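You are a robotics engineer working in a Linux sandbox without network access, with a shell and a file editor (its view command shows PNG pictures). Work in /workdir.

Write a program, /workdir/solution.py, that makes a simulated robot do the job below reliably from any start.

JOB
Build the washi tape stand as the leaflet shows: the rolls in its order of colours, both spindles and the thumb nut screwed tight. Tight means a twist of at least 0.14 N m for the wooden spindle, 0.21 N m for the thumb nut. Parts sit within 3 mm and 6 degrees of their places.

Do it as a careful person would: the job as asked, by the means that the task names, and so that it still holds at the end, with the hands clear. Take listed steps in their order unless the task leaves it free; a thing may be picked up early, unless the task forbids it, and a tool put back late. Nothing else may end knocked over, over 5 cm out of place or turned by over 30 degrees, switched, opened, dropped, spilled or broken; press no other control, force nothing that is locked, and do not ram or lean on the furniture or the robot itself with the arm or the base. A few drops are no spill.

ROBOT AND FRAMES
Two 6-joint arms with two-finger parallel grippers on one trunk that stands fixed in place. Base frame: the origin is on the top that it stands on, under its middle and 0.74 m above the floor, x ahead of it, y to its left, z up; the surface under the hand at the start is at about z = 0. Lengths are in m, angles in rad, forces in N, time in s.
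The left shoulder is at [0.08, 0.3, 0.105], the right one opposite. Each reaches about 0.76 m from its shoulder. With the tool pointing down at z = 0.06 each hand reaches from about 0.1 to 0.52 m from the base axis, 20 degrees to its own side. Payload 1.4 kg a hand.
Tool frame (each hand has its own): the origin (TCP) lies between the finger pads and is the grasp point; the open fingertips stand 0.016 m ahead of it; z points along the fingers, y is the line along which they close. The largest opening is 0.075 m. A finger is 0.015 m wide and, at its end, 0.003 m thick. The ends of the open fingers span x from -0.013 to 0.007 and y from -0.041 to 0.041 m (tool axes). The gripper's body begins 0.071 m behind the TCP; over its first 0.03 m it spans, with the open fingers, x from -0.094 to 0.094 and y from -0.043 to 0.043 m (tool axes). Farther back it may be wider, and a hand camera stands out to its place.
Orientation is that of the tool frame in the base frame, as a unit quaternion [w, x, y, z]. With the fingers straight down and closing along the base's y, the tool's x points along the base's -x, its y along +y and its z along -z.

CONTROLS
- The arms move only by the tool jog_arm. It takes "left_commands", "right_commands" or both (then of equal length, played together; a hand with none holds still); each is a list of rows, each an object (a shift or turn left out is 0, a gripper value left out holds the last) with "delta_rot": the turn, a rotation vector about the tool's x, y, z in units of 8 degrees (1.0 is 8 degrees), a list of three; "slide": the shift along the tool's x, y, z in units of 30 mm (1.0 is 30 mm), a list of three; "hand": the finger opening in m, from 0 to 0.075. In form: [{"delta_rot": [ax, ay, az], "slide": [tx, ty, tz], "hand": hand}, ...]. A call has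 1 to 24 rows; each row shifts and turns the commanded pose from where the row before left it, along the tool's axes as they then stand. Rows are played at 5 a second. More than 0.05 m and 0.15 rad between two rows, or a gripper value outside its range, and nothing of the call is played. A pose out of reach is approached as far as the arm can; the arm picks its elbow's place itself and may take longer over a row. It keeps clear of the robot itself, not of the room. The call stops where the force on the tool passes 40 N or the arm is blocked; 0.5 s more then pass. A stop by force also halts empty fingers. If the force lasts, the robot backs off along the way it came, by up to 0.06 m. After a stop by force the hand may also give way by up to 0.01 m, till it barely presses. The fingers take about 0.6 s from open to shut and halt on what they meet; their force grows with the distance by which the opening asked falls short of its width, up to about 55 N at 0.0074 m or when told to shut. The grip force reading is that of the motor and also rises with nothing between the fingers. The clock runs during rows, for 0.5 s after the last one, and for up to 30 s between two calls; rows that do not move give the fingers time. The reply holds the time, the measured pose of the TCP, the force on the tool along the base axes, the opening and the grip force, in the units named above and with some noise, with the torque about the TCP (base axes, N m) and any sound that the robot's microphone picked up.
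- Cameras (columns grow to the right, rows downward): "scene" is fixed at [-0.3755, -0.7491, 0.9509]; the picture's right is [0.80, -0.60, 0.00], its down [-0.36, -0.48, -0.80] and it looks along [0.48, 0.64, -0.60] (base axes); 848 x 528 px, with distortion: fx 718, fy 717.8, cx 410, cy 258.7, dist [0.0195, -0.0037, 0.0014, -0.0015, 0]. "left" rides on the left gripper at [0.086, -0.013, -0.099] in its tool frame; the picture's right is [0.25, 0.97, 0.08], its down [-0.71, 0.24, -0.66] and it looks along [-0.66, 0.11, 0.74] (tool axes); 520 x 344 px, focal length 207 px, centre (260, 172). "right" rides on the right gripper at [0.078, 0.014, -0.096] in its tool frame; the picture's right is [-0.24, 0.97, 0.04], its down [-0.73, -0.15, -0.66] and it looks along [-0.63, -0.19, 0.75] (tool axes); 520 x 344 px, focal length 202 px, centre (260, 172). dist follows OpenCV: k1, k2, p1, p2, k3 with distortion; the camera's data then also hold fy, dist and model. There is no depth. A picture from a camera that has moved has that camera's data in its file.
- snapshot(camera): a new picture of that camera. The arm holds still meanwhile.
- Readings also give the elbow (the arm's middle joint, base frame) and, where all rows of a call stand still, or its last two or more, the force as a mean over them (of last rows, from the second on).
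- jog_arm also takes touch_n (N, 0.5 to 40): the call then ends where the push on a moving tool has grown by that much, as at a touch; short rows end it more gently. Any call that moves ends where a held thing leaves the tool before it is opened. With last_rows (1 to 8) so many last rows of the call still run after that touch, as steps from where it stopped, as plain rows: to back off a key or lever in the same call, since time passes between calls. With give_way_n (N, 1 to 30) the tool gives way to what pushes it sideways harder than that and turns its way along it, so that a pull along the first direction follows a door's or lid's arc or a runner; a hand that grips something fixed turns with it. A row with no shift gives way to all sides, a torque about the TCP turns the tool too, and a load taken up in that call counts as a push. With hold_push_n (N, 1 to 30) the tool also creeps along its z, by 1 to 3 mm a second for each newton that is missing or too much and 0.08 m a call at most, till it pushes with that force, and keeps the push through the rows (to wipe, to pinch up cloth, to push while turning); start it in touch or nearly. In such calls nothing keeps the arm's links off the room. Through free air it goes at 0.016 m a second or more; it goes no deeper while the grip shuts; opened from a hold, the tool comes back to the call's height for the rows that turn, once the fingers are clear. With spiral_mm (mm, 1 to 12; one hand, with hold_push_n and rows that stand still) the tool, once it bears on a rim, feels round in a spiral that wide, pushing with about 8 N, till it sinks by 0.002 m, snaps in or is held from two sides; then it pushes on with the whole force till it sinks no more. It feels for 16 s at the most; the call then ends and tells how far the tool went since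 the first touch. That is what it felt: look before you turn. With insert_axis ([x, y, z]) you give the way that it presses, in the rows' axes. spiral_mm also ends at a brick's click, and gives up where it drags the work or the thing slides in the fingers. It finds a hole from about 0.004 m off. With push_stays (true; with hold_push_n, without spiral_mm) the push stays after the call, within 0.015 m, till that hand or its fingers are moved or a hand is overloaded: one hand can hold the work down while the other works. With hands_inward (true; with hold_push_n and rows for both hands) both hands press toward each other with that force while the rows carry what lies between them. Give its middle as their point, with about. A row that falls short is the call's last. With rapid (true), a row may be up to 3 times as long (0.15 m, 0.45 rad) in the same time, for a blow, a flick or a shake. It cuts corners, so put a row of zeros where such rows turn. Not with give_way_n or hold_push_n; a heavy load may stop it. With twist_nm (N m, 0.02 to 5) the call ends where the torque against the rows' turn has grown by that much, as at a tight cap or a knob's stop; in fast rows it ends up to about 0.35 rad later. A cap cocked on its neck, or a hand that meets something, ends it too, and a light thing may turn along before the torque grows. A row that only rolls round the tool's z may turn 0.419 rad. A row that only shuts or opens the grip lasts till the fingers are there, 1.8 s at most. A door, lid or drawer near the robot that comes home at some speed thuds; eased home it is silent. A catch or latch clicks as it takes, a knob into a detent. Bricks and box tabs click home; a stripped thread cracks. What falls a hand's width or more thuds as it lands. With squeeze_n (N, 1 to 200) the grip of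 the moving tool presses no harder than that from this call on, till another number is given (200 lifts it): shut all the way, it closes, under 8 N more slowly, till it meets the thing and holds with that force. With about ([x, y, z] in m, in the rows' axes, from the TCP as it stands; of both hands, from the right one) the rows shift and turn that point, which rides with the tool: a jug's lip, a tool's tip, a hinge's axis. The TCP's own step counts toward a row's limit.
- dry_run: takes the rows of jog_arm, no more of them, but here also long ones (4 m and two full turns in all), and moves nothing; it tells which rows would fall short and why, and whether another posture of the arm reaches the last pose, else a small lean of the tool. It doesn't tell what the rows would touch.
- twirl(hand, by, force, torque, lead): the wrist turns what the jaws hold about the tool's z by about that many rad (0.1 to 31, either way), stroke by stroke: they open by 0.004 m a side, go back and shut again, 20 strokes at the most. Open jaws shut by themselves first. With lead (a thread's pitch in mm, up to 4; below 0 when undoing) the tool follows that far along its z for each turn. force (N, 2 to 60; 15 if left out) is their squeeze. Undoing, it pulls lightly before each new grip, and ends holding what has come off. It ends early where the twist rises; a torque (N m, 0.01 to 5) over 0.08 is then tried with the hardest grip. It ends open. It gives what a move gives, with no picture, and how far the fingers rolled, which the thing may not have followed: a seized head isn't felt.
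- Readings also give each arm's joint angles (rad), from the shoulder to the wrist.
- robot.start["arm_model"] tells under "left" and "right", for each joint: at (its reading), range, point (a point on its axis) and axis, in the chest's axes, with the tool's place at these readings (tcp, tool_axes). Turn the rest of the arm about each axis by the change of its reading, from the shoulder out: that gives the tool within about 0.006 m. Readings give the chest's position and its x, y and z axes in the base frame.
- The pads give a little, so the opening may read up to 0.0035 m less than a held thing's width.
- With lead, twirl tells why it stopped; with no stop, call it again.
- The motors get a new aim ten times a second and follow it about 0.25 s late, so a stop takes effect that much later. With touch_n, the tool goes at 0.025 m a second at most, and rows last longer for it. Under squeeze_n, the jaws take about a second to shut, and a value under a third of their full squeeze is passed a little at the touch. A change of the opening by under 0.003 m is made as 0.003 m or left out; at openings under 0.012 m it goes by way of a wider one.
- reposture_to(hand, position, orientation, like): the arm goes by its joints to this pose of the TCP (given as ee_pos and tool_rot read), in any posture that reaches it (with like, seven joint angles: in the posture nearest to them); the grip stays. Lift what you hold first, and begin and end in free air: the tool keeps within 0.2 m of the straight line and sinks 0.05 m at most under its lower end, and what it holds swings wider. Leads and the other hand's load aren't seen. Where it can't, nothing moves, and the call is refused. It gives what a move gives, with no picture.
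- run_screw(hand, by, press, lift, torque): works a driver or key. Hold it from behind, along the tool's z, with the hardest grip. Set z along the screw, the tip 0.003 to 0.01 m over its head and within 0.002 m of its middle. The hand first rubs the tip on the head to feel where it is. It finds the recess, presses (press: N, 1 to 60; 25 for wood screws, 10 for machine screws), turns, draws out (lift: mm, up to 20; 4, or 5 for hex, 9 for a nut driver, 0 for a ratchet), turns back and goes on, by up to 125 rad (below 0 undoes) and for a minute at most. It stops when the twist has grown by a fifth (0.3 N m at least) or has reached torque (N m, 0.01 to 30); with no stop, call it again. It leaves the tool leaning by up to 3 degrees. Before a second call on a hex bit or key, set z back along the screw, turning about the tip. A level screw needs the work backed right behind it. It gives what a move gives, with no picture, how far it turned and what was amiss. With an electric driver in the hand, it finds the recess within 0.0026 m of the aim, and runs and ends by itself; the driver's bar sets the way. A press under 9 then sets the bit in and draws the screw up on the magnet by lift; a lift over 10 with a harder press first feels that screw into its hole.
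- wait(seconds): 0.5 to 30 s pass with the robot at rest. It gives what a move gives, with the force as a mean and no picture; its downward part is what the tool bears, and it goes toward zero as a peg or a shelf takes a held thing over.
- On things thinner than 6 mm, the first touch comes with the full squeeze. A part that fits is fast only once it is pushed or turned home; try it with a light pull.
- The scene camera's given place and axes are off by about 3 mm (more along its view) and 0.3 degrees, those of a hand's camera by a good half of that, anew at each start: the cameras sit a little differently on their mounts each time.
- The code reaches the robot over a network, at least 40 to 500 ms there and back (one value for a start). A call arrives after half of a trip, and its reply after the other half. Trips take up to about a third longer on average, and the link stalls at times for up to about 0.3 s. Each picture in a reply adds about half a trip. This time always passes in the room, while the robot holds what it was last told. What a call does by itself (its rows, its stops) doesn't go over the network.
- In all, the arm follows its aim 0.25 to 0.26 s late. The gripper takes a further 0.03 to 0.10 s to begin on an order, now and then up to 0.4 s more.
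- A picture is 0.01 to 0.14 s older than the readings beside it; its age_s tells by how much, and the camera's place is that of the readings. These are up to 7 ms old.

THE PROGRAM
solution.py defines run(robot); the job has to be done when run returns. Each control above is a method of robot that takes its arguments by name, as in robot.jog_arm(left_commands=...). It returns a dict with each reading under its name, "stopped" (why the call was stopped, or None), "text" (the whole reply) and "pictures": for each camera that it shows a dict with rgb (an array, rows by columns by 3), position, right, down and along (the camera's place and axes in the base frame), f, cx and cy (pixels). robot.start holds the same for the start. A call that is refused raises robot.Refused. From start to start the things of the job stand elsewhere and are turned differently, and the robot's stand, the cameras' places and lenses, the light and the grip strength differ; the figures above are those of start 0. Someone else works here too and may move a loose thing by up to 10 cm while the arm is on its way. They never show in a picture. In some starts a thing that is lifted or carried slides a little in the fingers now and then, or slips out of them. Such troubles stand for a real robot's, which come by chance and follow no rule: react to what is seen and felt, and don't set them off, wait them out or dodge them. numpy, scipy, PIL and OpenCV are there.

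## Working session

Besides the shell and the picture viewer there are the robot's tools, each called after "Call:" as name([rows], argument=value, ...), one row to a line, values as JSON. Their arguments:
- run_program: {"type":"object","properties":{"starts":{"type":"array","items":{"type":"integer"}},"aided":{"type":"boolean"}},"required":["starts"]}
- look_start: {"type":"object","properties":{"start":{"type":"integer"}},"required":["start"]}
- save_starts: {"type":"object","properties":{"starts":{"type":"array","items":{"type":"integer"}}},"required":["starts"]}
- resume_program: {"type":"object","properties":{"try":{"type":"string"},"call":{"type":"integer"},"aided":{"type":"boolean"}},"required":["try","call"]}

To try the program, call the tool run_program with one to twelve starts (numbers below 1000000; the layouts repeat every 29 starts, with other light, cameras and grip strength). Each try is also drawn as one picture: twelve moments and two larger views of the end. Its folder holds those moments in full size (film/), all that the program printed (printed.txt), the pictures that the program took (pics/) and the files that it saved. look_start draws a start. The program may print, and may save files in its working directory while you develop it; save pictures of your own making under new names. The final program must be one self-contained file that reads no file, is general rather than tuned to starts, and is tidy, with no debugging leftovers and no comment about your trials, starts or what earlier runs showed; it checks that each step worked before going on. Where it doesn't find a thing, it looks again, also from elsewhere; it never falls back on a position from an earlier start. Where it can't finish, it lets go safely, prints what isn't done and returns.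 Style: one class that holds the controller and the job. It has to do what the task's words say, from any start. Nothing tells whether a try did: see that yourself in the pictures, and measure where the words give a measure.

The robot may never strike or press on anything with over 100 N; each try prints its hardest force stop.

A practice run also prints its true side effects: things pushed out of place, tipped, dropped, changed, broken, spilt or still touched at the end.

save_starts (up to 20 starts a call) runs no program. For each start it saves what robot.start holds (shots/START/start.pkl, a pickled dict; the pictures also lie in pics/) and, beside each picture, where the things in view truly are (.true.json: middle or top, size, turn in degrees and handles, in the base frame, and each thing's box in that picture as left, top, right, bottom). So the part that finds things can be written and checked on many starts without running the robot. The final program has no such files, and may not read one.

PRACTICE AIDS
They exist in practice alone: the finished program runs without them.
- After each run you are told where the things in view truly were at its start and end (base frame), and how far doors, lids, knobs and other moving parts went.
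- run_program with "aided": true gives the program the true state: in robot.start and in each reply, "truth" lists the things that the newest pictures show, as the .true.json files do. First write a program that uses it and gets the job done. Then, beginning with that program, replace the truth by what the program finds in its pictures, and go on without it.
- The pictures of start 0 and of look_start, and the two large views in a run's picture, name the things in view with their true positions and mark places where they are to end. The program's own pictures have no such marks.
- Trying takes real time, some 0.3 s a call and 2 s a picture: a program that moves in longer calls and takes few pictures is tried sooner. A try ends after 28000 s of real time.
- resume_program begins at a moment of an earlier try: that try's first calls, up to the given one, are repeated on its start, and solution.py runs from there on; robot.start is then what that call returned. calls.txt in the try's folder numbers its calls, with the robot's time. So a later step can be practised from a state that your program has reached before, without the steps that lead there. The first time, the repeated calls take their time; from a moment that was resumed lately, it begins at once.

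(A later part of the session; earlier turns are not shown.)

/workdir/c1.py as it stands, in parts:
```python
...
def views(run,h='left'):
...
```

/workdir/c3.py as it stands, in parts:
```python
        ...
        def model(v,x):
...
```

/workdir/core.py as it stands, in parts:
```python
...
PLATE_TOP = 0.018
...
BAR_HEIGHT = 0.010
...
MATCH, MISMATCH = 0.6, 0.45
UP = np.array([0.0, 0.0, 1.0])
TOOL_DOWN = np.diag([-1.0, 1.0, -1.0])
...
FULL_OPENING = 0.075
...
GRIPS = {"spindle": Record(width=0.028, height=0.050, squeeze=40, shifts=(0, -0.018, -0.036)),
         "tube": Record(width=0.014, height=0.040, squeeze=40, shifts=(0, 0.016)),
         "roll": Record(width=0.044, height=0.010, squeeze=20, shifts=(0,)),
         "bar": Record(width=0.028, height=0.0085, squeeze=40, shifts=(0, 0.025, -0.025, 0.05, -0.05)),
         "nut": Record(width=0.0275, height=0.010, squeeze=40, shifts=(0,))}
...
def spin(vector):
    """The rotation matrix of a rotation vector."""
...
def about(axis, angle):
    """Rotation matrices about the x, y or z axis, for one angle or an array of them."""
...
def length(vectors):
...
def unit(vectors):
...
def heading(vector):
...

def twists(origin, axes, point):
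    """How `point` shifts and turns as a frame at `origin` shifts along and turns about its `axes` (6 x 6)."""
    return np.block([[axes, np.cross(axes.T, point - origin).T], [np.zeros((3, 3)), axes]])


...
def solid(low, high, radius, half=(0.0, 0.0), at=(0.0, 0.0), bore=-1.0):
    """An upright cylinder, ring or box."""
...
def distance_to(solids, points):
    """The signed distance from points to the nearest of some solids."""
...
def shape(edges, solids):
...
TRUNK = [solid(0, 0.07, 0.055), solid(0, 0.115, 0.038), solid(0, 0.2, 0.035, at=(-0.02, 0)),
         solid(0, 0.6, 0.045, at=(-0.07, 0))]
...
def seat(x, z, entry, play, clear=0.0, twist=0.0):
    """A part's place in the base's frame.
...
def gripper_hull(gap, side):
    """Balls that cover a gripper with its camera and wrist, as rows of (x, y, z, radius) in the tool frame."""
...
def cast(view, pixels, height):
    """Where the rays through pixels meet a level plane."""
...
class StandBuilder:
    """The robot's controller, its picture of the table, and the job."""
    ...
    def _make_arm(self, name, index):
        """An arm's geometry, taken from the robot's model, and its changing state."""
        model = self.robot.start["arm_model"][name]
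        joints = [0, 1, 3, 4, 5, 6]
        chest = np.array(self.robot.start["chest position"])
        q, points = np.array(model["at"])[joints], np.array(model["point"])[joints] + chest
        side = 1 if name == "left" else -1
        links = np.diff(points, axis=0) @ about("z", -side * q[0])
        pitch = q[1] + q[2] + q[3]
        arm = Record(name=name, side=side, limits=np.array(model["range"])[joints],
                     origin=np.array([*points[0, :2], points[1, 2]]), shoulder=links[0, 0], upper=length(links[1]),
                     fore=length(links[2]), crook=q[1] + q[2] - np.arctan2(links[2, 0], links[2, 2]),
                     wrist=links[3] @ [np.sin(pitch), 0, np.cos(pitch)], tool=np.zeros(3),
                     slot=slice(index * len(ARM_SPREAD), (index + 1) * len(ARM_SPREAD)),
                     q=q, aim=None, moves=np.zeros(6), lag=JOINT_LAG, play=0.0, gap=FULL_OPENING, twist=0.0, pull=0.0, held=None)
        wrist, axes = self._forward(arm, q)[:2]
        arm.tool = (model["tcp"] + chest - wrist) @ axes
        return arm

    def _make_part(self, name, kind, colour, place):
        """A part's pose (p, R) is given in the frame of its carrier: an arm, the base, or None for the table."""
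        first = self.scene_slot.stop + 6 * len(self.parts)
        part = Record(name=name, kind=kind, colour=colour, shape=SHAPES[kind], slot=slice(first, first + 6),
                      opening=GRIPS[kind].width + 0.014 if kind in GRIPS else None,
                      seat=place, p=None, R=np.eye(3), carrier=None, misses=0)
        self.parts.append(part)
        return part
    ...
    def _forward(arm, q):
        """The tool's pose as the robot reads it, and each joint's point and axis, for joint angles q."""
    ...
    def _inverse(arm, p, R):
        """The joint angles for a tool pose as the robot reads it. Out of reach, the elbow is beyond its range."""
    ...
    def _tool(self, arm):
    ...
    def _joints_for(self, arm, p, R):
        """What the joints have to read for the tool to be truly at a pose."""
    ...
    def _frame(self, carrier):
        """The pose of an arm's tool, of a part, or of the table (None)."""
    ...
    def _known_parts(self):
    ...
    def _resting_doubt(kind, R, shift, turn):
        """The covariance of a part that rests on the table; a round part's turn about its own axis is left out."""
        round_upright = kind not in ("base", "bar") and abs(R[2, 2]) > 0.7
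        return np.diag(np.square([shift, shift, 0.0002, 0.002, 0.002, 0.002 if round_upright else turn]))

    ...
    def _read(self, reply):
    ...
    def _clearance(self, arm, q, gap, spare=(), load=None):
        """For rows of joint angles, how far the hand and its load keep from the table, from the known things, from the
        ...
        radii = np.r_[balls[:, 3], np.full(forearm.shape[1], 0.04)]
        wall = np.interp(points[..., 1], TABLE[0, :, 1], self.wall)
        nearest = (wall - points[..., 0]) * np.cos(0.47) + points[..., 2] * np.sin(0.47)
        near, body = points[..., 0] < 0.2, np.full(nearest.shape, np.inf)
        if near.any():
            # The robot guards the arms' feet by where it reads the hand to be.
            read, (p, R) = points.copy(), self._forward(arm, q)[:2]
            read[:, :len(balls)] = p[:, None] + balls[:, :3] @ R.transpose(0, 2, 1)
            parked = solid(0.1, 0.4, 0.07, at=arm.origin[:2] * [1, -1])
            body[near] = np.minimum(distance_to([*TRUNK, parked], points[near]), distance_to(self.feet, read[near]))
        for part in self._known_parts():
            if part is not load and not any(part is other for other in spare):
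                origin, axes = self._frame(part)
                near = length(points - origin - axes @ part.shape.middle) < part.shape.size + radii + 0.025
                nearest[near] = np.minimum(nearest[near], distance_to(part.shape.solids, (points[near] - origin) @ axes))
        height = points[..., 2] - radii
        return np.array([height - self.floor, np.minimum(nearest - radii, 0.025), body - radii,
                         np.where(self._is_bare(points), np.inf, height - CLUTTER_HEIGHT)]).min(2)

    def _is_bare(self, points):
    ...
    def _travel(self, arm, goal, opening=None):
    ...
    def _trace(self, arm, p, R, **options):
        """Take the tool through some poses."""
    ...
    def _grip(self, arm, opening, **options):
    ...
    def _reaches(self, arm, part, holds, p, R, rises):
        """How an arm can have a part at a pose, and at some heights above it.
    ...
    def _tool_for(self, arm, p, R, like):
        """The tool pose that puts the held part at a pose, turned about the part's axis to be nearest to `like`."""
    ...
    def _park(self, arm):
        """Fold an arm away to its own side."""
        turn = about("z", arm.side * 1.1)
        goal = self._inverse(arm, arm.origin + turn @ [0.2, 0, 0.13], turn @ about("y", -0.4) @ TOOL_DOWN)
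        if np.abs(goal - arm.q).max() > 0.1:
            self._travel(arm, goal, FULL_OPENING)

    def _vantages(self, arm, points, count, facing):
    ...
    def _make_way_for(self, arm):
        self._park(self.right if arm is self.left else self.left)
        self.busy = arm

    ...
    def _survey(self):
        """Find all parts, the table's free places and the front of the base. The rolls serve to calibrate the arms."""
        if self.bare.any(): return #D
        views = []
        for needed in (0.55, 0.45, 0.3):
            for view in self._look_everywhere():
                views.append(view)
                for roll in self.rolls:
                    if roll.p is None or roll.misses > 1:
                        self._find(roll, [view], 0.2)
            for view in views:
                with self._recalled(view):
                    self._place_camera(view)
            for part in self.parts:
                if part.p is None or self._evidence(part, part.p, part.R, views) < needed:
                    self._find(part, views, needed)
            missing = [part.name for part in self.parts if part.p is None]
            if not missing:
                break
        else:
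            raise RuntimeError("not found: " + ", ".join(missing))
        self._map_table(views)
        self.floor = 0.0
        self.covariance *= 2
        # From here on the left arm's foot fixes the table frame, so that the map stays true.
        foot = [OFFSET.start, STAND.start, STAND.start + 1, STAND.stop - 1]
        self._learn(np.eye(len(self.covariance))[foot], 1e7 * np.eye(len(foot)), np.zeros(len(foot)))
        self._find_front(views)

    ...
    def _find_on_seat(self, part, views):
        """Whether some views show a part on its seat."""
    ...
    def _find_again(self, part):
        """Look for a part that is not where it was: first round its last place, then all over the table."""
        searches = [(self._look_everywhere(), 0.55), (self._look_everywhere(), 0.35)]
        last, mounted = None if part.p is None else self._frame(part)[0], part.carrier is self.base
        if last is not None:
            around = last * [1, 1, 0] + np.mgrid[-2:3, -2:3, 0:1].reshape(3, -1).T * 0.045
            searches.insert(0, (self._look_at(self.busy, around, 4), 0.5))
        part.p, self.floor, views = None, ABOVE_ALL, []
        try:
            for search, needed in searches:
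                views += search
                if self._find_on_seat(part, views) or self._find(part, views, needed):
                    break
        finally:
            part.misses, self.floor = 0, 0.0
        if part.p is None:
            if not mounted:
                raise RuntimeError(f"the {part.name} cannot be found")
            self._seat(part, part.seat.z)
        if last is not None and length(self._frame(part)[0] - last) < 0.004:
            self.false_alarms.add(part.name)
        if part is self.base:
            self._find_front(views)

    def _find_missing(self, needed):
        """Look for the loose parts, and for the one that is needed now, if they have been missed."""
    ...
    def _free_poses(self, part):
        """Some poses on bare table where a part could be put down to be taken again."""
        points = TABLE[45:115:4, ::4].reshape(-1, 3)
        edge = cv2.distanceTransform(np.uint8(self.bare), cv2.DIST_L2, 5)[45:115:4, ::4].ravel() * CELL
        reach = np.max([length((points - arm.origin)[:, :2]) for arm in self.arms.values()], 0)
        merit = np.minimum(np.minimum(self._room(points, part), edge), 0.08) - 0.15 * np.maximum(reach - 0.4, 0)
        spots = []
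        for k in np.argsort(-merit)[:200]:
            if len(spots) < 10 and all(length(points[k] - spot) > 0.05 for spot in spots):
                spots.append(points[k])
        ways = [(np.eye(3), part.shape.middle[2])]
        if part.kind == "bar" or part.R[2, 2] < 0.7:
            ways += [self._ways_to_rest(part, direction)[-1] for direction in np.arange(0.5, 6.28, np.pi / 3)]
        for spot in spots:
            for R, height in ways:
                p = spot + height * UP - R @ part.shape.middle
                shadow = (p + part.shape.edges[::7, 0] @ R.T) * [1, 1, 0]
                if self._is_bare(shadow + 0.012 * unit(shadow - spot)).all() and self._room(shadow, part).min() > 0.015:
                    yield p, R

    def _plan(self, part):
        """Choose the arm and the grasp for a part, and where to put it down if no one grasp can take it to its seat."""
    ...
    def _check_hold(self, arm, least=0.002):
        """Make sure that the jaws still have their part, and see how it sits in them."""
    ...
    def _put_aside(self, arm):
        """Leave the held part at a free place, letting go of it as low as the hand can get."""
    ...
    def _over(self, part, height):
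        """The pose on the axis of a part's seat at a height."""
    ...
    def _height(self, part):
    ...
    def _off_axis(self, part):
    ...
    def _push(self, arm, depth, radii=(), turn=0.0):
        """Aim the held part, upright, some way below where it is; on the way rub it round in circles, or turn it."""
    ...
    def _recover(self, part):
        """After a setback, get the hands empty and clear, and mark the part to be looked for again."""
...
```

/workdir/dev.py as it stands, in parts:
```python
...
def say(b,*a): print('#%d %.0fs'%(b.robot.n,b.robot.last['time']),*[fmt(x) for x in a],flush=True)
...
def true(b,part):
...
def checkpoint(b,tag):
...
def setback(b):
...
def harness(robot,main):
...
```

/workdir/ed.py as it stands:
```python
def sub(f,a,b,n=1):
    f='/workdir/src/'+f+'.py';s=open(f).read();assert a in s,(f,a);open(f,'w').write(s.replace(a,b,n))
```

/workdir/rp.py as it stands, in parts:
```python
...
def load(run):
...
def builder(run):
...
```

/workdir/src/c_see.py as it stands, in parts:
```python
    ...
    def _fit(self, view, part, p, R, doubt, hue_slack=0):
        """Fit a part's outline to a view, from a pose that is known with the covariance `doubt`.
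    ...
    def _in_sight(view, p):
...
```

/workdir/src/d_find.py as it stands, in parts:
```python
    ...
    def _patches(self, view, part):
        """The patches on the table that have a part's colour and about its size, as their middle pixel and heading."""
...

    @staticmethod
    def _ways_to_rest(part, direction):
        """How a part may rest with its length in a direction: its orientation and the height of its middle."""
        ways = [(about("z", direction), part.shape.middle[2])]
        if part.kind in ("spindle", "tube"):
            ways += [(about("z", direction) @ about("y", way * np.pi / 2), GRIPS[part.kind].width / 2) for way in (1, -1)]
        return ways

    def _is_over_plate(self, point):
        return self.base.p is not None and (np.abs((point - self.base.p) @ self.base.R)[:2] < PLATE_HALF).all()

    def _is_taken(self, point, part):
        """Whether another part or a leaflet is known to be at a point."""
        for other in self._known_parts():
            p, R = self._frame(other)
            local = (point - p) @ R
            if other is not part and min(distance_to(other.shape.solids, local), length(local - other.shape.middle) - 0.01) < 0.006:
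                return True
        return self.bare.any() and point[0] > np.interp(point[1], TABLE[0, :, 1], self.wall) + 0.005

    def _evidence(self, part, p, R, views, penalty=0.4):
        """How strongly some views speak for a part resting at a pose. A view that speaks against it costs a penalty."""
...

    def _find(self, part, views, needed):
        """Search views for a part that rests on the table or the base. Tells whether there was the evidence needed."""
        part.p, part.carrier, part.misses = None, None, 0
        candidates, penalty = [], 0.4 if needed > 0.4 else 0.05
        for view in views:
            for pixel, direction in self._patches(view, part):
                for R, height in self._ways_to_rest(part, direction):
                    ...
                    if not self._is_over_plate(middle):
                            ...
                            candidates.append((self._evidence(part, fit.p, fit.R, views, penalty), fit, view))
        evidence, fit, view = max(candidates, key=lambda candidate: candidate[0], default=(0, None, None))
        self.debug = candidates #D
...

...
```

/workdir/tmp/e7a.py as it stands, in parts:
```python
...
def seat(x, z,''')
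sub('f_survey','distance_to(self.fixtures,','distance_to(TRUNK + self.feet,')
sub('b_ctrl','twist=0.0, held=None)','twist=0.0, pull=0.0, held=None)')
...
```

```bash
cd /workdir && python3 - <<'EOF'
from ed import sub
sub('a_head','''SHOULDER_PLAY = 0.002
''','''SHOULDER_PLAY = 0.002
JOINT_STIFFNESS = np.array([80, 80, 80, 10, 10, 10])
''')
sub('h_mount','''        point = self._frame(arm.held)[0]
        p, R = self._tool_for(arm, point, self.base.R, self._tool(arm)[1])
        radii = np.r_[np.repeat(radii, 7), 0]
        shifts = radii[:, None] * about("z", 0.9 * np.arange(len(radii)))[..., 0] - depth * UP
        turns = about("z", np.linspace(0, turn, len(radii) + 1)[1:])
        self._trace(arm, point + turns @ (p - point) + shifts, turns @ R, free=False)
        sunk = point[2] - self._height(arm.held)
''','''        part = arm.held
        point = self._frame(part)[0]
        p, R = self._tool_for(arm, point, self.base.R, self._tool(arm)[1])
        radii = np.r_[np.repeat(radii, 7), 0]
        turns = about("z", np.linspace(0, turn, len(radii) + 1)[1:])
        p, R = point + turns @ (p - point), turns @ R
        on_top = radii.any() and depth > 0 and point[2] > part.seat.entry - 0.005
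        way = self._give(arm, self._joints_for(arm, p, R), point) if on_top else UP
        stray = point - self._over(part, point[2])[0]
        p += radii[:, None] * about("z", 0.9 * np.arange(len(radii)))[..., 0] - depth * way
        self._trace(arm, p - unit(stray) * np.clip(length(stray) - 0.0025, 0, 0.002), R, free=False)
        sunk = point[2] - self._height(part)
''')
sub('h_mount','''                if rubs > (2 if self._height(part) > part.seat.entry - 0.004 else 5):
                    return False
                self._push(arm, 0.0025, (0.0015, 0.0025, 0.0035) if rubs % 2 else (0.003, 0.004, 0.005))
            caught = self._push(arm, 0.006) < 0.003
''','''                if rubs > (2 if self._height(part) > part.seat.entry - 0.004 else 5):
                    return False
                self._push(arm, 0.0025, np.array([0.0015, 0.0025, 0.0035, 0.0015]) * (1 if rubs % 2 else 1.5))
            caught = self._push(arm, 0.006) < 0.003
            if self._off_axis(part) > 0.008:
                return False
''')
sub('b_ctrl','''    def _joint_errors(self, arm, q):''','''    def _give(self, arm, q, point):
        """Which way a point at the tool gives to a force from below, for each unit that it rises."""
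        points, axes = self._forward(arm, q)[2:]
        effects = np.cross(axes, point - points)
        way = np.sum(effects * effects[..., 2:] / JOINT_STIFFNESS[:, None], -2)
        return way / way[..., 2:]

    def _joint_errors(self, arm, q):''')
EOF
python3 build.py; grep -v " look" runs/032_start227/out.txt | sed -n '/STEP right spindle/,/STEP brass/p' | grep -v "stroke" | cut -c1-250 | head -30; python3 tx.py 032_start227 169 172 400
```

```text
unused own in _relative_motion
unused self in _tool_for
#149 281s == STEP right spindle
#149 281s plan right spindle left cost 9.49 0.44 2.75 tilt -100.00 0 via ([0.14 0.11 0.01] 0.00)
#156 293s seized 27.00 [48.5 0.0 0.7] [-2.4 -2.0 0.2]
#162 303s set down [140.7 111.4 14.0] [-0.02 -1.00 -0.01] [-0.80 0.40 0.90]
#163 304s plan right spindle right cost 7.09 0.22 2.75 tilt 45.00 0 via ([0.20 0.06 0.00] 1.00)
#168 321s SETBACK RuntimeError('the right spindle is not where it was')
#171 328s shied 32.04
#171 328s SETBACK RuntimeError("the right arm would meet the robot's body")
#202 378s find right spindle 13 1.94 [156.7 112.1 14.0] [-0.11 -0.99 -0.00]
#202 378s plan right spindle right cost 7.60 0.31 2.96 tilt 52.00 0 via ([0.14 -0.09 0.00] 1.00)
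#212 403s seized 26.70 [-40.6 -0.0 39.6] [0.10 0.00 0.60]
#218 413s set down [139.6 -87.5 -1.4] [0.00 -0.01 1.00] [0.70 0.30 0.20]
#219 414s plan right spindle left cost 3.19 0.24 2.83 tilt 0.00 0 via None
#229 435s seized 26.70 [-1.2 0.0 59.1] [0.8 -0.6 1.6]
#236 443s lined up 2 ([-0.2 0.5 29.1] [0.14 0.00])
#237 443s first ([-0.9 -1.5 23.9] [1.5 0.1]) [-2.0 0.7 1.6]
#239 452s push 3.00 36 0.00 sunk -0.57 ([-0.2 0.5 24.4] [-0.74 0.18]) [2.4 -1.1 1.6] 0.00
#240 457s push 4.00 22 -2.62 sunk 0.13 ([-2.7 -0.3 24.3] [0.29 -0.11]) [0.8 -0.5 3.2] 0.03
#241 458s push -7.00 1 0.00 sunk -0.43 ([-1.6 -2.2 24.7] [0.56 0.32]) [0.6 -0.1 -7.1] 0.01
#242 459s screw left 0.00 150.00
#311 593s stop stopped in row 10 (left hand): the torque grew by the amount asked; the commanded pose is now 
#318 600s tightened [0.26 0.24 0.24 0.55]
#321 602s MOUNTED right spindle [47.6 -0.2 18.7] (T [332.0 302.0 13.0] -17 0) (T [314.0 346.0 -5.0] -67 0)
#321 602s == STEP brass tube
169 jog_arm right 1 [0.1355, 0.0764, 0.0478] [ 1.33 -0.02  0.    2.39 -0.1   1.42 -0.22] 0.042 right joints allow a turn about the tool's z of: [2.269, -1.047]
170 jog_arm right 7 [0.1418, 0.0697, 0.1353] [ 1.31 -0.17  0.    2.15  0.3   1.42 -0.24] 0.042 right joints allow a turn about the tool's z of: [2.269, -1.745]
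171 jog_arm right 14 [0.1498, 0.1289, 0.2118] [ 1.57  0.34  0.    1.21  1.23  1.85 -1.54] 0.075 right hand out of reach, approached as far as the arm can: row 14 (row 14: the arm would meet the other arm; short by 0.035 m and 0.017 rad) right joints allow a turn about the tool's z of: [0.0, -0.349]
172 jog_arm right 1 [0.1499, 0.1289, 0.2119] [ 1.57  0.34  0.    1.21  1.23  1.85 -1.54] 0.075 right joints allow a turn about the tool's z of: [0.0, -0.349]
```

```bash
cd /workdir && cat > k7.py <<'EOF'
from rs import *
import rp
run,log,base,S=rp.load('032_start227');b=rp.builder('032_start227');b._read(log[171][2])
print(b._clearance(b.right,b.right.q[None],.075).T*1e3)
print(b.left.q,b._forward(b.left,b.left.q)[2]*1e3)
p,R,pts,ax=b._forward(b.right,b.right.q);print(p,R,pts*1e3)
B=gripper_hull(.075,-1);P=p+B[:,:3]@R.T
L=b._forward(b.left,b.left.q)[2];U=np.linspace(L[1],L[2],20)
D=length(P[:,None]-U)-B[:,3:];i,j=np.unravel_index(D.argmin(),D.shape);print(D.min(),P[i]*1e3,B[i],U[j]*1e3)
EOF
python3 k7.py; grep -l "other arm" runs/*/out.txt | head; for r in runs/03[012]*; do python3 - $r <<'EOF'
import pickle,sys
log=pickle.load(open(sys.argv[1]+'/log.pkl','rb'))
for i,(n,k,r) in enumerate(log):
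    if 'other arm' in r.get('text',''): print(sys.argv[1],i,n,r.get('right_ee_pos'),r.get('left_ee_pos'),r['text'][r['text'].find('other arm')-40:][:100].replace('\n',' '))
EOF
done
```

```text
[[171.41  25.    46.66 280.  ]]
[-1.1  -0.37  1.67  1.44  1.58  0.01] [[ 60.1  299.9  105.1 ]
 [ 69.26 317.73 105.1 ]
 [ 25.33 232.23 350.98]
 [125.9  427.97 474.34]
 [139.23 453.91 406.34]
 [139.23 453.91 406.34]]
[0.15 0.13 0.21] [[ 0.96 -0.04  0.28]
 [-0.13 -0.93  0.34]
 [ 0.25 -0.36 -0.9 ]] [[  60.1  -300.1   105.1 ]
 [  60.14 -280.1   105.1 ]
 [  60.34 -191.65  353.92]
 [  60.86   51.97  419.34]
 [  60.92   78.26  350.11]
 [  60.92   78.26  350.11]]
0.0755538904617597 [ 50.25 181.81 260.91] [-0.09 -0.06 -0.05  0.  ] [ 36.89 254.73 286.28]
runs/032_start227 171 jog_arm [0.1498, 0.1289, 0.2118] [0.1504, 0.4763, 0.2361]  row 14 (row 14: the arm would meet the other arm; short by 0.035 m and 0.017 rad) right joints allo
```

```bash
cd /workdir && cat > k8.py <<'EOF'
import pickle,glob,re,json,collections,numpy as np,os
C=collections.Counter()
for f in glob.glob('shots/*/pics/000_scene.true.json'):
    for t in json.load(open(f))['things']:
        for k in ('washi roll','thumb nut','keeper','spindle','brass tube'):
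            if k in t['name']: C[k,t.get('tilt')]+=1
print(sorted(C.items()))
for d in sorted(glob.glob('runs/*')):
    if not os.path.exists(d+'/out.txt'): continue
    L=open(d+'/out.txt').read().split('\n')
    hits=[i for i,l in enumerate(L) if 'SETBACK' in l and ('left the tool' in l or 'slipped' in l)]
    if not hits: continue
    log=pickle.load(open(d+'/log.pkl','rb'));base=pickle.load(open(d+'/states.pkl','rb'))[0] if os.path.exists(d+'/states.pkl') else 0
    for i in hits:
        n=int(L[i].split()[0][1:]);s=[l for l in L[:i] if 'seized' in l][-1];m=int(s.split()[0][1:]);step=[l for l in L[:i] if 'STEP' in l][-1].split('STEP')[1]
        f=[l for l in L[i:] if ' find ' in l][:1]
        print(d[5:],step,n-m,'pick',log[m-base][2].get(list(log[m-base][1])[0][:-9]+'_ee_pos'),'drop',log[n-base][2].get(list(log[m-base][1])[0][:-9]+'_ee_pos'),f and f[0].split(' find ')[1])
EOF
python3 k8.py
```

```text
[(('brass tube', 0), 60), (('keeper', 0), 60), (('spindle', 90), 120), (('thumb nut', 0), 57), (('washi roll', 0), 472)]
017_start111  thumb nut 133 pick [0.1312, 0.245, 0.0209] drop [0.3324, 0.3478, 0.1061] []
021_start163  thumb nut 21 pick [0.1544, -0.0862, 0.0259] drop [0.3923, 0.019, 0.1173] []
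023_start148  left spindle 2 pick [0.4506, 0.0398, 0.0221] drop [0.1417, -0.0434, 0.0801] left spindle 4 0.85 [177.6 -10.9 14.0] [0.98 0.18 -0.00]
023_start169  left spindle 1 pick [0.4413, 0.2513, 0.011] drop [0.4412, 0.2526, 0.0436] left spindle 4 1.03 [489.1 278.3 14.0] [-0.65 -0.76 -0.00]
025_start186  left spindle 6 pick [0.4044, 0.1456, 0.0252] drop [0.1513, 0.0935, 0.049] left spindle 4 1.53 [141.5 119.3 14.0] [-0.05 -1.00 0.00]
025_start186  brass tube 2 pick [0.255, 0.284, 0.0462] drop [0.2623, 0.2876, 0.0941] brass tube 4 1.00 [261.4 277.9 0.0] [0.00 0.00 1.00]
025_start186  purple roll 2 pick [0.4337, 0.4389, 0.0166] drop [0.4333, 0.4384, 0.0509] purple roll 4 1.80 [439.0 445.6 0.0] [0.00 -0.00 1.00]
031_start180  right spindle 2 pick [0.1378, 0.0378, 0.0288] drop [0.1779, -0.0124, 0.1222] right spindle 4 1.48 [146.5 -2.0 14.0] [0.23 -0.97 0.00]
031_start188  right spindle 2 pick [0.1891, 0.0148, 0.0528] drop [0.363, 0.1735, 0.1815] right spindle 4 1.24 [412.3 121.5 14.0] [0.96 -0.28 0.00]
031_start188  right spindle 2 pick [0.4443, 0.1192, 0.0141] drop [0.2425, -0.0107, 0.0388] right spindle 4 1.03 [215.7 -7.6 14.0] [0.83 -0.55 -0.00]
032_start217  right spindle 2 pick [0.1528, 0.0644, 0.0539] drop [0.2147, 0.0806, 0.1403] right spindle 4 1.51 [196.0 49.1 14.0] [0.58 -0.82 0.00]
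032_start223  keeper bar 2 pick [0.2086, 0.2836, 0.0085] drop [0.2348, 0.2667, 0.0546] keeper bar 4 1.50 [216.0 274.9 0.0] [-0.00 -0.00 1.00]
```

```bash
cd /workdir && cp -r src tmp/src_before_lean && python3 - <<'EOF'
from ed import sub
# parked arm model
sub('e_move','''            parked = solid(0.1, 0.4, 0.07, at=arm.origin[:2] * [1, -1])
            body[near] = np.minimum(distance_to([*TRUNK, parked], points[near]), distance_to(self.feet, read[near]))
''','''            body[near] = np.minimum(distance_to(TRUNK + self._other(arm).parked_solids, points[near]),
                                    distance_to(self.feet, read[near]))
''')
sub('b_ctrl','''        arm.tool = (model["tcp"] + chest - wrist) @ axes
        return arm
''','''        arm.tool = (model["tcp"] + chest - wrist) @ axes
        aside = about("z", side * 1.1)
        arm.parked = self._inverse(arm, arm.origin + aside @ [0.2, 0, 0.13], aside @ about("y", -0.4) @ TOOL_DOWN)
        upper_arm = np.linspace(*self._forward(arm, arm.parked)[2][1:3], 4)[1:]
        arm.parked_solids = [solid(z - 0.07, z + 0.06, 0.07, at=(x, y)) for x, y, z in upper_arm]
        return arm

    def _other(self, arm):
        return self.right if arm is self.left else self.left
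''')
sub('f_survey','''        turn = about("z", arm.side * 1.1)
        goal = self._inverse(arm, arm.origin + turn @ [0.2, 0, 0.13], turn @ about("y", -0.4) @ TOOL_DOWN)
        if np.abs(goal - arm.q).max() > 0.1:
            self._travel(arm, goal, FULL_OPENING)
''','''        if np.abs(arm.parked - arm.q).max() > 0.1:
            self._travel(arm, arm.parked, FULL_OPENING)
''')
sub('f_survey','self._park(self.right if arm is self.left else self.left)','self._park(self._other(arm))')
# leaning parts
sub('b_ctrl','''        """The covariance of a part that rests on the table; a round part's turn about its own axis is left out."""
''','''        """The covariance of a part that rests on the table or leans on something."""
        if is_askew(R):
            return np.diag(np.square([shift] * 3 + [2 * turn] * 3))
''')
sub('a_head','''def twists(origin, axes, point):''','''def is_askew(R):
    """Whether a part's axis is neither upright nor level."""
    return min(abs(R[2, 2]), length(R[:2, 2])) > 0.02


def twists(origin, axes, point):''')
sub('d_find','''    @staticmethod
    def _ways_to_rest(part, direction):
        """How a part may rest with its length in a direction: its orientation and the height of its middle."""
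        ways = [(about("z", direction), part.shape.middle[2])]
        if part.kind in ("spindle", "tube"):
            ways += [(about("z", direction) @ about("y", way * np.pi / 2), GRIPS[part.kind].width / 2) for way in (1, -1)]
        return ways
''','''    @staticmethod
    def _lying(part, direction):
        """The orientation of a part that lies in a direction, and the height of its middle."""
        if part.kind == "bar":
            return about("z", direction), BAR_HEIGHT / 2
        return about("z", direction) @ about("y", np.pi / 2), GRIPS[part.kind].width / 2

    def _ways_to_rest(self, part, direction, fallen):
        """How a part may rest with its length in a direction. One that has fallen may lean or stand on its edge."""
        ways = [(about("z", direction), part.shape.middle[2])]
        if part.kind in ("spindle", "tube"):
            ways += [self._lying(part, direction + turn) for turn in (0, np.pi)]
        if fallen:
            axes = about("z", direction + np.arange(4) * np.pi / 2)[..., 0]
            ways = [(spin(0.006 / part.shape.size ** 0.9 * 1.6 * axis) @ R, height + 0.008) for R, height in ways[-2:] for axis in axes]
            ways += [self._lying(part, turn) for turn in np.arange(0, 6.2, 0.52) if part.kind in ("roll", "nut")]
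        return ways
''')
sub('d_find','''    def _is_taken(self, point, part):''','''    def _is_taken(self, point, part, margin):''')
sub('d_find','''length(local - other.shape.middle) - 0.01) < 0.006:''','''length(local - other.shape.middle) - 0.01) < margin:''')
s=open('src/d_find.py').read()
a=s.index('    def _find(self, part, views, needed):');b=s.index('        evidence, fit, view = max(')
s=s[:a]+'''    def _refine(self, part, fit, views):
        """Improve the pose of a leaning part, which no one view tells well, by other views."""
        doubt = np.linalg.inv(np.linalg.inv(self._resting_doubt(part.kind, fit.R, 0.007, 0.12)) + 0.1 * fit.information)
        for view in 2 * views:
            new = self._in_sight(view, fit.p) and self._fit(view, part, fit.p, fit.R, doubt)
            if new and new.score > MATCH:
                fit.p, fit.R = new.p, new.R
                doubt = np.linalg.inv(np.linalg.inv(doubt) + 0.1 * new.information)

    def _sightings(self, part, views, fallen):
        """Fits of a part to single views, at places where nothing else is known to be. Each comes with its view."""
        places = []
        for view in views:
            for pixel, direction in self._patches(view, part):
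                for R, height in self._ways_to_rest(part, direction, fallen):
                    middle = cast(view, pixel, height + PLATE_TOP)
                    if not self._is_over_plate(middle):
                        middle = cast(view, pixel, height)
                    p = middle - R @ part.shape.middle
                    if sum(length(place - p) < 0.012 for place in places) > (12 if fallen else 3):
                        continue
                    if fallen or not self._is_taken(middle + (0.007 - height) * UP, part, 0.006):
                        fit = self._fit(view, part, p, R, self._resting_doubt(part.kind, R, 0.004, 0.12))
                        if fit and fit.score > 0.65 and fit.share > 0.6:
                            places.append(fit.p)
                            if is_askew(fit.R):
                                self._refine(part, fit, views)
                            if not self._is_taken(fit.p + fit.R @ part.shape.middle, part, 0.002):
                                yield fit, view

    def _find(self, part, views, needed, fallen=False):
        """Search views for a part that rests on the table or the base. Tells whether there was the evidence needed."""
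        part.p, part.carrier, part.misses = None, None, 0
        penalty = 0.4 if needed > 0.4 else 0.05
        candidates = [(self._evidence(part, fit.p, fit.R, views, penalty), fit, view)
                      for fit, view in self._sightings(part, views, fallen)]
'''+s[b:]
open('src/d_find.py','w').write(s)
sub('g_carry','self._ways_to_rest(part, direction)[-1] for','self._lying(part, direction) for')
sub('f_survey','''                if self._find_on_seat(part, views) or self._find(part, views, needed):
''','''                if (self._find_on_seat(part, views) or self._find(part, views, needed)
                        or part is not self.base and self._find(part, views, needed + 0.2, fallen=True)):
''')
sub('f_survey','''        for part in self.parts:
            if (part.carrier is None or part is needed)''','''        for part in [needed, *self.parts]:
            if (part.carrier is None or part is needed)''')
EOF
python3 build.py; python3 smoke.py
cat > drop1.py <<'EOF'
"""practice: put parts into awkward places by opening the jaws there, and take views of them"""
import sys,glob; sys.path.insert(0,'/workdir')
from dev import *
rng=np.random.default_rng(1)
def awkward(b,part):
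    others=[o for o in b._known_parts() if o is not part and o.carrier is None and o.kind in('roll','bar')]
    for _ in range(60):
        a=rng.uniform(0,6.28);d=about('z',a)[:,0]
        if rng.random()<.4 or not others:
            side=rng.choice([-1,1]);d=side*b.base.R[:,1];edge=b.base.p+b.base.R@[rng.uniform(-.07,.07),side*.035,.018]
        else:
            o=others[rng.integers(len(others))]
            if o.kind=='bar': d=o.R[:,1]*rng.choice([-1,1])
            edge=o.p+d*(.022 if o.kind=='roll' else .014)+UP*o.shape.height
        R,h=(np.eye(3),part.shape.middle[2])
        if part.kind in('spindle','tube','bar'): R,h=b._lying(part,heading(d)+rng.choice([0,np.pi])+rng.normal()*.3)
        mid=edge+d*part.shape.size*rng.uniform(.2,.65)+UP*(h+rng.uniform(.012,.03))
        if b._is_bare(mid+d*.03) and length(mid[:2]-[.06,.3])>.16: yield mid-R@part.shape.middle,R
def drop(b,arm):
    part=arm.held
    for p,R in awkward(b,part):
        reach=b._reaches(arm,part,None,p,R,(0,.02))
        if reach.cost.min()<6:
            b._travel(arm,b._joints_for(arm,*b._tool_for(arm,p,R,reach.R[0,reach.cost.argmin()])))
            b._grip(arm,part.opening);b.robot.wait(seconds=1);b.say('DROPPED',part.name,p*1e3)
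            raise RuntimeError('practice drop')
done=set()
pick=StandBuilder._pick
def _pick(b,arm,part,p,R):
    pick(b,arm,part,p,R)
    if part.name not in done: done.add(part.name);drop(b,arm)
StandBuilder._pick=_pick
again=StandBuilder._find_again
def _again(b,part):
    b.checkpoint('again '+part.name)
    try: again(b,part)
    finally:
        key=part.name.split()[0] if part.kind=='roll' else ''
        b.say('AGAIN',part.name,part.p is not None and ((part.p+part.R@part.shape.middle)*1e3,np.degrees(np.arccos(np.clip(part.R[2,2],-1,1)))),[(np.array(t['centre'])*1e3,t['tilt']) for t in b.robot.truth or [] if key in t['name'] and part.kind in t['name'] and 'cap' not in t['name']])
StandBuilder._find_again=_again
def main(r):
    b=StandBuilder(r);b._survey()
    for part in b.to_do:
        b.setbacks,b.false_alarms=0,set();b.say('== PART',part.name)
        for k in range(4):
            try:
                if k: b._recover(part)
                b._find_missing(part);pl=b._plan(part);b._pick(pl.arm,part,pl.p,pl.R);b._check_hold(pl.arm);b._put_aside(pl.arm)
                b.say('OK',part.name,k,pl.arm.held is None,b.true(part))
                if pl.arm.held: b._recover(part)
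                break
            except RuntimeError: b.setback();b.setbacks+=1
        else:
            b.say('LOST',part.name)
            if part.p is None: b.parts.remove(part)
def run(robot): harness(robot,main)
EOF
cp drop1.py solution.py; python3 -c "import solution"
```

```text
unused own in _relative_motion
unused self in _tool_for
plan left spindle right cost 9.63 0.24 3.55 tilt 90.00 0 via ([0.32 -0.18 0.01] 0.00)
left spindle 2 [0.05 0.02 0.05  inf] 6.609384059906006
plan teal roll left cost 1.68 0.83 0.35 tilt 14.00 0 via None
teal roll 1 [0.04 0.03 0.02  inf] 0.4306924343109131
plan purple roll right cost 1.25 0.71 0.26 tilt 14.00 0 via None
bending route 79.09
purple roll 4 [0.04 0.03 0.03  inf] 1.543531894683838
bending route 79.06
plan thumb nut left cost 2.20 0.45 1.68 tilt 7.00 0 via None
thumb nut 3 [0.04 0.03 0.03  inf] 0.3866915702819824
```

```bash
cd /workdir && python3 - <<'EOF'
from ed import sub
sub('d_find','0.006 / part.shape.size ** 0.9 * 1.6 * axis','0.008 / part.shape.size * axis')
EOF
python3 build.py
```

```text
unused own in _relative_motion
unused self in _tool_for
```

Call:
run_program(starts=[207,222,226], aided=true)

```text
start 207: the program ran to its end; ended at 926 s after 572 calls; force stops 0; side effects: none; picture: runs/034_start207/film.png
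truly, at the start (base frame, m): iron stand base middle [0.347, 0.172, 0.049], turned -94.0 degrees; brass tube middle [0.218, 0.248, 0.031], turned -50.0 degrees; red dotty washi roll middle [0.166, 0.341, 0.006], turned 44.0 degrees; orange dotty washi roll middle [0.468, 0.283, 0.006], turned 30.0 degrees; yellow dotty washi roll middle [0.427, 0.11, 0.006], turned 102.0 degrees; green dotty washi roll middle [0.436, 0.201, 0.006], turned -41.0 degrees; teal dotty washi roll middle [0.224, 0.362, 0.006], turned 131.0 degrees; blue dotty washi roll middle [0.255, 0.008, 0.006], turned 159.0 degrees; purple dotty washi roll middle [0.306, -0.057, 0.006], turned -53.0 degrees; pink dotty washi roll middle [0.159, 0.459, 0.006], turned 9.0 degrees; keeper bar middle [0.345, 0.379, 0.004], turned -171.0 degrees; wooden spindle middle [0.144, 0.23, 0.013], turned -158.0 degrees; wooden spindle middle [0.198, 0.111, 0.013], turned 101.0 degrees; thumb nut middle [0.153, 0.03, 0.006], turned 22.0 degrees; starry backing board middle [0.366, -0.355, 0.014], turned -97.0 degrees; brass press cap middle [0.334, -0.24, 0.005], turned 100.0 degrees
truly, at the end (base frame, m): iron stand base middle [0.347, 0.172, 0.049], turned -94.0 degrees; brass tube middle [0.396, -0.01, 0.031], turned -105.0 degrees; red dotty washi roll middle [0.247, 0.053, 0.021], turned 119.0 degrees; orange dotty washi roll middle [0.203, 0.132, 0.006], turned 76.0 degrees; yellow dotty washi roll middle [0.219, -0.089, 0.006], turned 167.0 degrees; green dotty washi roll middle [0.189, -0.028, 0.006], turned 35.0 degrees; teal dotty washi roll middle [0.332, 0.021, 0.006], turned -77.0 degrees; blue dotty washi roll middle [0.396, -0.107, 0.006], turned -44.0 degrees; purple dotty washi roll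 middle [0.3, -0.057, 0.006], turned 171.0 degrees; keeper bar middle [0.271, 0.159, 0.004], turned 89.0 degrees; wooden spindle middle [0.142, -0.091, 0.035], turned 42.0 degrees; thumb nut middle [0.269, 0.004, 0.006], turned -92.0 degrees; red heart charm middle [0.214, -0.154, 0.003], turned -130.0 degrees; thick spacer frame middle [0.163, -0.537, 0.018], turned -97.0 degrees; brass press cap middle [0.377, -0.2, 0.005], turned 53.0 degrees; yellow star charm middle [0.148, -0.204, 0.003], turned -70.0 degrees

start 222: the program ran to its end; ended at 1644 s after 817 calls; force stops 0; side effects: none; picture: runs/034_start222/film.png
truly, at the start (base frame, m): iron stand base middle [0.306, 0.095, 0.048], turned -93.0 degrees; brass tube middle [0.154, 0.041, 0.029], turned -103.0 degrees; red dotty washi roll middle [0.349, -0.077, 0.004], turned 13.0 degrees; orange dotty washi roll middle [0.127, 0.228, 0.004], turned 66.0 degrees; yellow dotty washi roll middle [0.211, -0.153, 0.004], turned -103.0 degrees; green dotty washi roll middle [0.266, -0.084, 0.004], turned 180.0 degrees; teal dotty washi roll middle [0.204, 0.255, 0.004], turned 65.0 degrees; blue dotty washi roll middle [0.214, 0.178, 0.004], turned -10.0 degrees; purple dotty washi roll middle [0.206, 0.098, 0.004], turned -100.0 degrees; pink dotty washi roll middle [0.412, 0.179, 0.004], turned -21.0 degrees; keeper bar middle [0.334, 0.309, 0.002], turned -34.0 degrees; wooden spindle middle [0.445, -0.183, 0.011], turned 43.0 degrees; wooden spindle middle [0.398, 0.123, 0.011], turned 168.0 degrees; thumb nut middle [0.156, -0.059, 0.004], turned -114.0 degrees; brass press cap middle [0.367, -0.297, 0.003], turned 124.0 degrees; starry backing board middle [0.386, -0.433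, 0.012], turned -92.0 degrees
truly, at the end (base frame, m): iron stand base middle [0.306, 0.095, 0.048], turned -93.0 degrees; brass tube middle [0.139, -0.126, 0.029], turned -108.0 degrees; red dotty washi roll middle [0.409, -0.126, 0.004], turned -136.0 degrees; orange dotty washi roll middle [0.153, 0.0, 0.004], turned 91.0 degrees; yellow dotty washi roll middle [0.185, -0.158, 0.004], turned -95.0 degrees; green dotty washi roll middle [0.214, 0.186, 0.004], turned 157.0 degrees; teal dotty washi roll middle [0.36, -0.046, 0.004], turned -109.0 degrees; blue dotty washi roll middle [0.199, -0.095, 0.004], turned 84.0 degrees; purple dotty washi roll middle [0.217, 0.065, 0.004], turned 153.0 degrees; pink dotty washi roll middle [0.391, 0.02, 0.004], turned -16.0 degrees; keeper bar middle [0.222, -0.057, 0.013], turned -120.0 degrees; wooden spindle middle [0.213, -0.012, 0.033], turned -160.0 degrees; wooden spindle middle [0.298, -0.079, 0.011], turned -151.0 degrees; thumb nut middle [0.137, -0.063, 0.004], turned -81.0 degrees; brass press cap middle [0.316, -0.17, 0.003], turned 92.0 degrees; yellow star charm middle [0.15, -0.277, 0.001], turned -55.0 degrees

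start 226: the program ran to its end; ended at 1050 s after 616 calls; force stops 0; side effects: none; picture: runs/034_start226/film.png
truly, at the start (base frame, m): iron stand base middle [0.294, 0.046, 0.043], turned 171.0 degrees; brass tube middle [0.191, 0.1, 0.024], turned -113.0 degrees; red dotty washi roll middle [0.429, 0.145, -0.001], turned -14.0 degrees; orange dotty washi roll middle [0.306, -0.051, -0.001], turned -116.0 degrees; yellow dotty washi roll middle [0.418, -0.163, -0.001], turned 139.0 degrees; green dotty washi roll middle [0.227, 0.181, -0.001], turned 8.0 degrees; teal dotty washi roll middle [0.356, 0.159, -0.001], turned -35.0 degrees; blue dotty washi roll middle [0.217, -0.038, -0.001], turned 70.0 degrees; purple dotty washi roll middle [0.091, 0.144, -0.001], turned 172.0 degrees; pink dotty washi roll middle [0.053, -0.139, -0.001], turned -101.0 degrees; keeper bar middle [0.41, 0.27, -0.003], turned -35.0 degrees; wooden spindle middle [0.324, 0.246, 0.006], turned 58.0 degrees; wooden spindle middle [0.224, -0.101, 0.006], turned 177.0 degrees; thumb nut middle [0.325, -0.101, -0.001], turned 103.0 degrees; brass press cap middle [0.348, -0.262, -0.002], turned 90.0 degrees; brass press cap middle [0.283, -0.302, -0.002], turned 65.0 degrees
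truly, at the end (base frame, m): iron stand base middle [0.294, 0.046, 0.043], turned 171.0 degrees; brass tube middle [0.204, 0.297, 0.024], turned -12.0 degrees; red dotty washi roll middle [0.154, -0.165, -0.001], turned 48.0 degrees; orange dotty washi roll middle [0.285, -0.04, -0.001], turned 71.0 degrees; yellow dotty washi roll middle [0.333, -0.181, -0.001], turned 86.0 degrees; green dotty washi roll middle [0.175, 0.185, -0.001], turned 36.0 degrees; teal dotty washi roll middle [0.399, -0.071, -0.001], turned 154.0 degrees; blue dotty washi roll middle [0.224, -0.069, -0.001], turned 92.0 degrees; purple dotty washi roll middle [0.334, 0.136, -0.001], turned 146.0 degrees; pink dotty washi roll middle [0.142, 0.089, -0.001], turned -172.0 degrees; keeper bar middle [0.268, 0.281, -0.003], turned 29.0 degrees; wooden spindle middle [0.146, -0.109, 0.006], turned -61.0 degrees; wooden spindle middle [0.15, 0.013, 0.006], turned -3.0 degrees; thumb nut middle [0.286, -0.119, -0.001], turned -128.0 degrees; brass press cap middle [0.251, -0.22, -0.002], turned 122.0 degrees; brass press cap middle [0.348, -0.262, -0.002], turned 90.0 degrees
```

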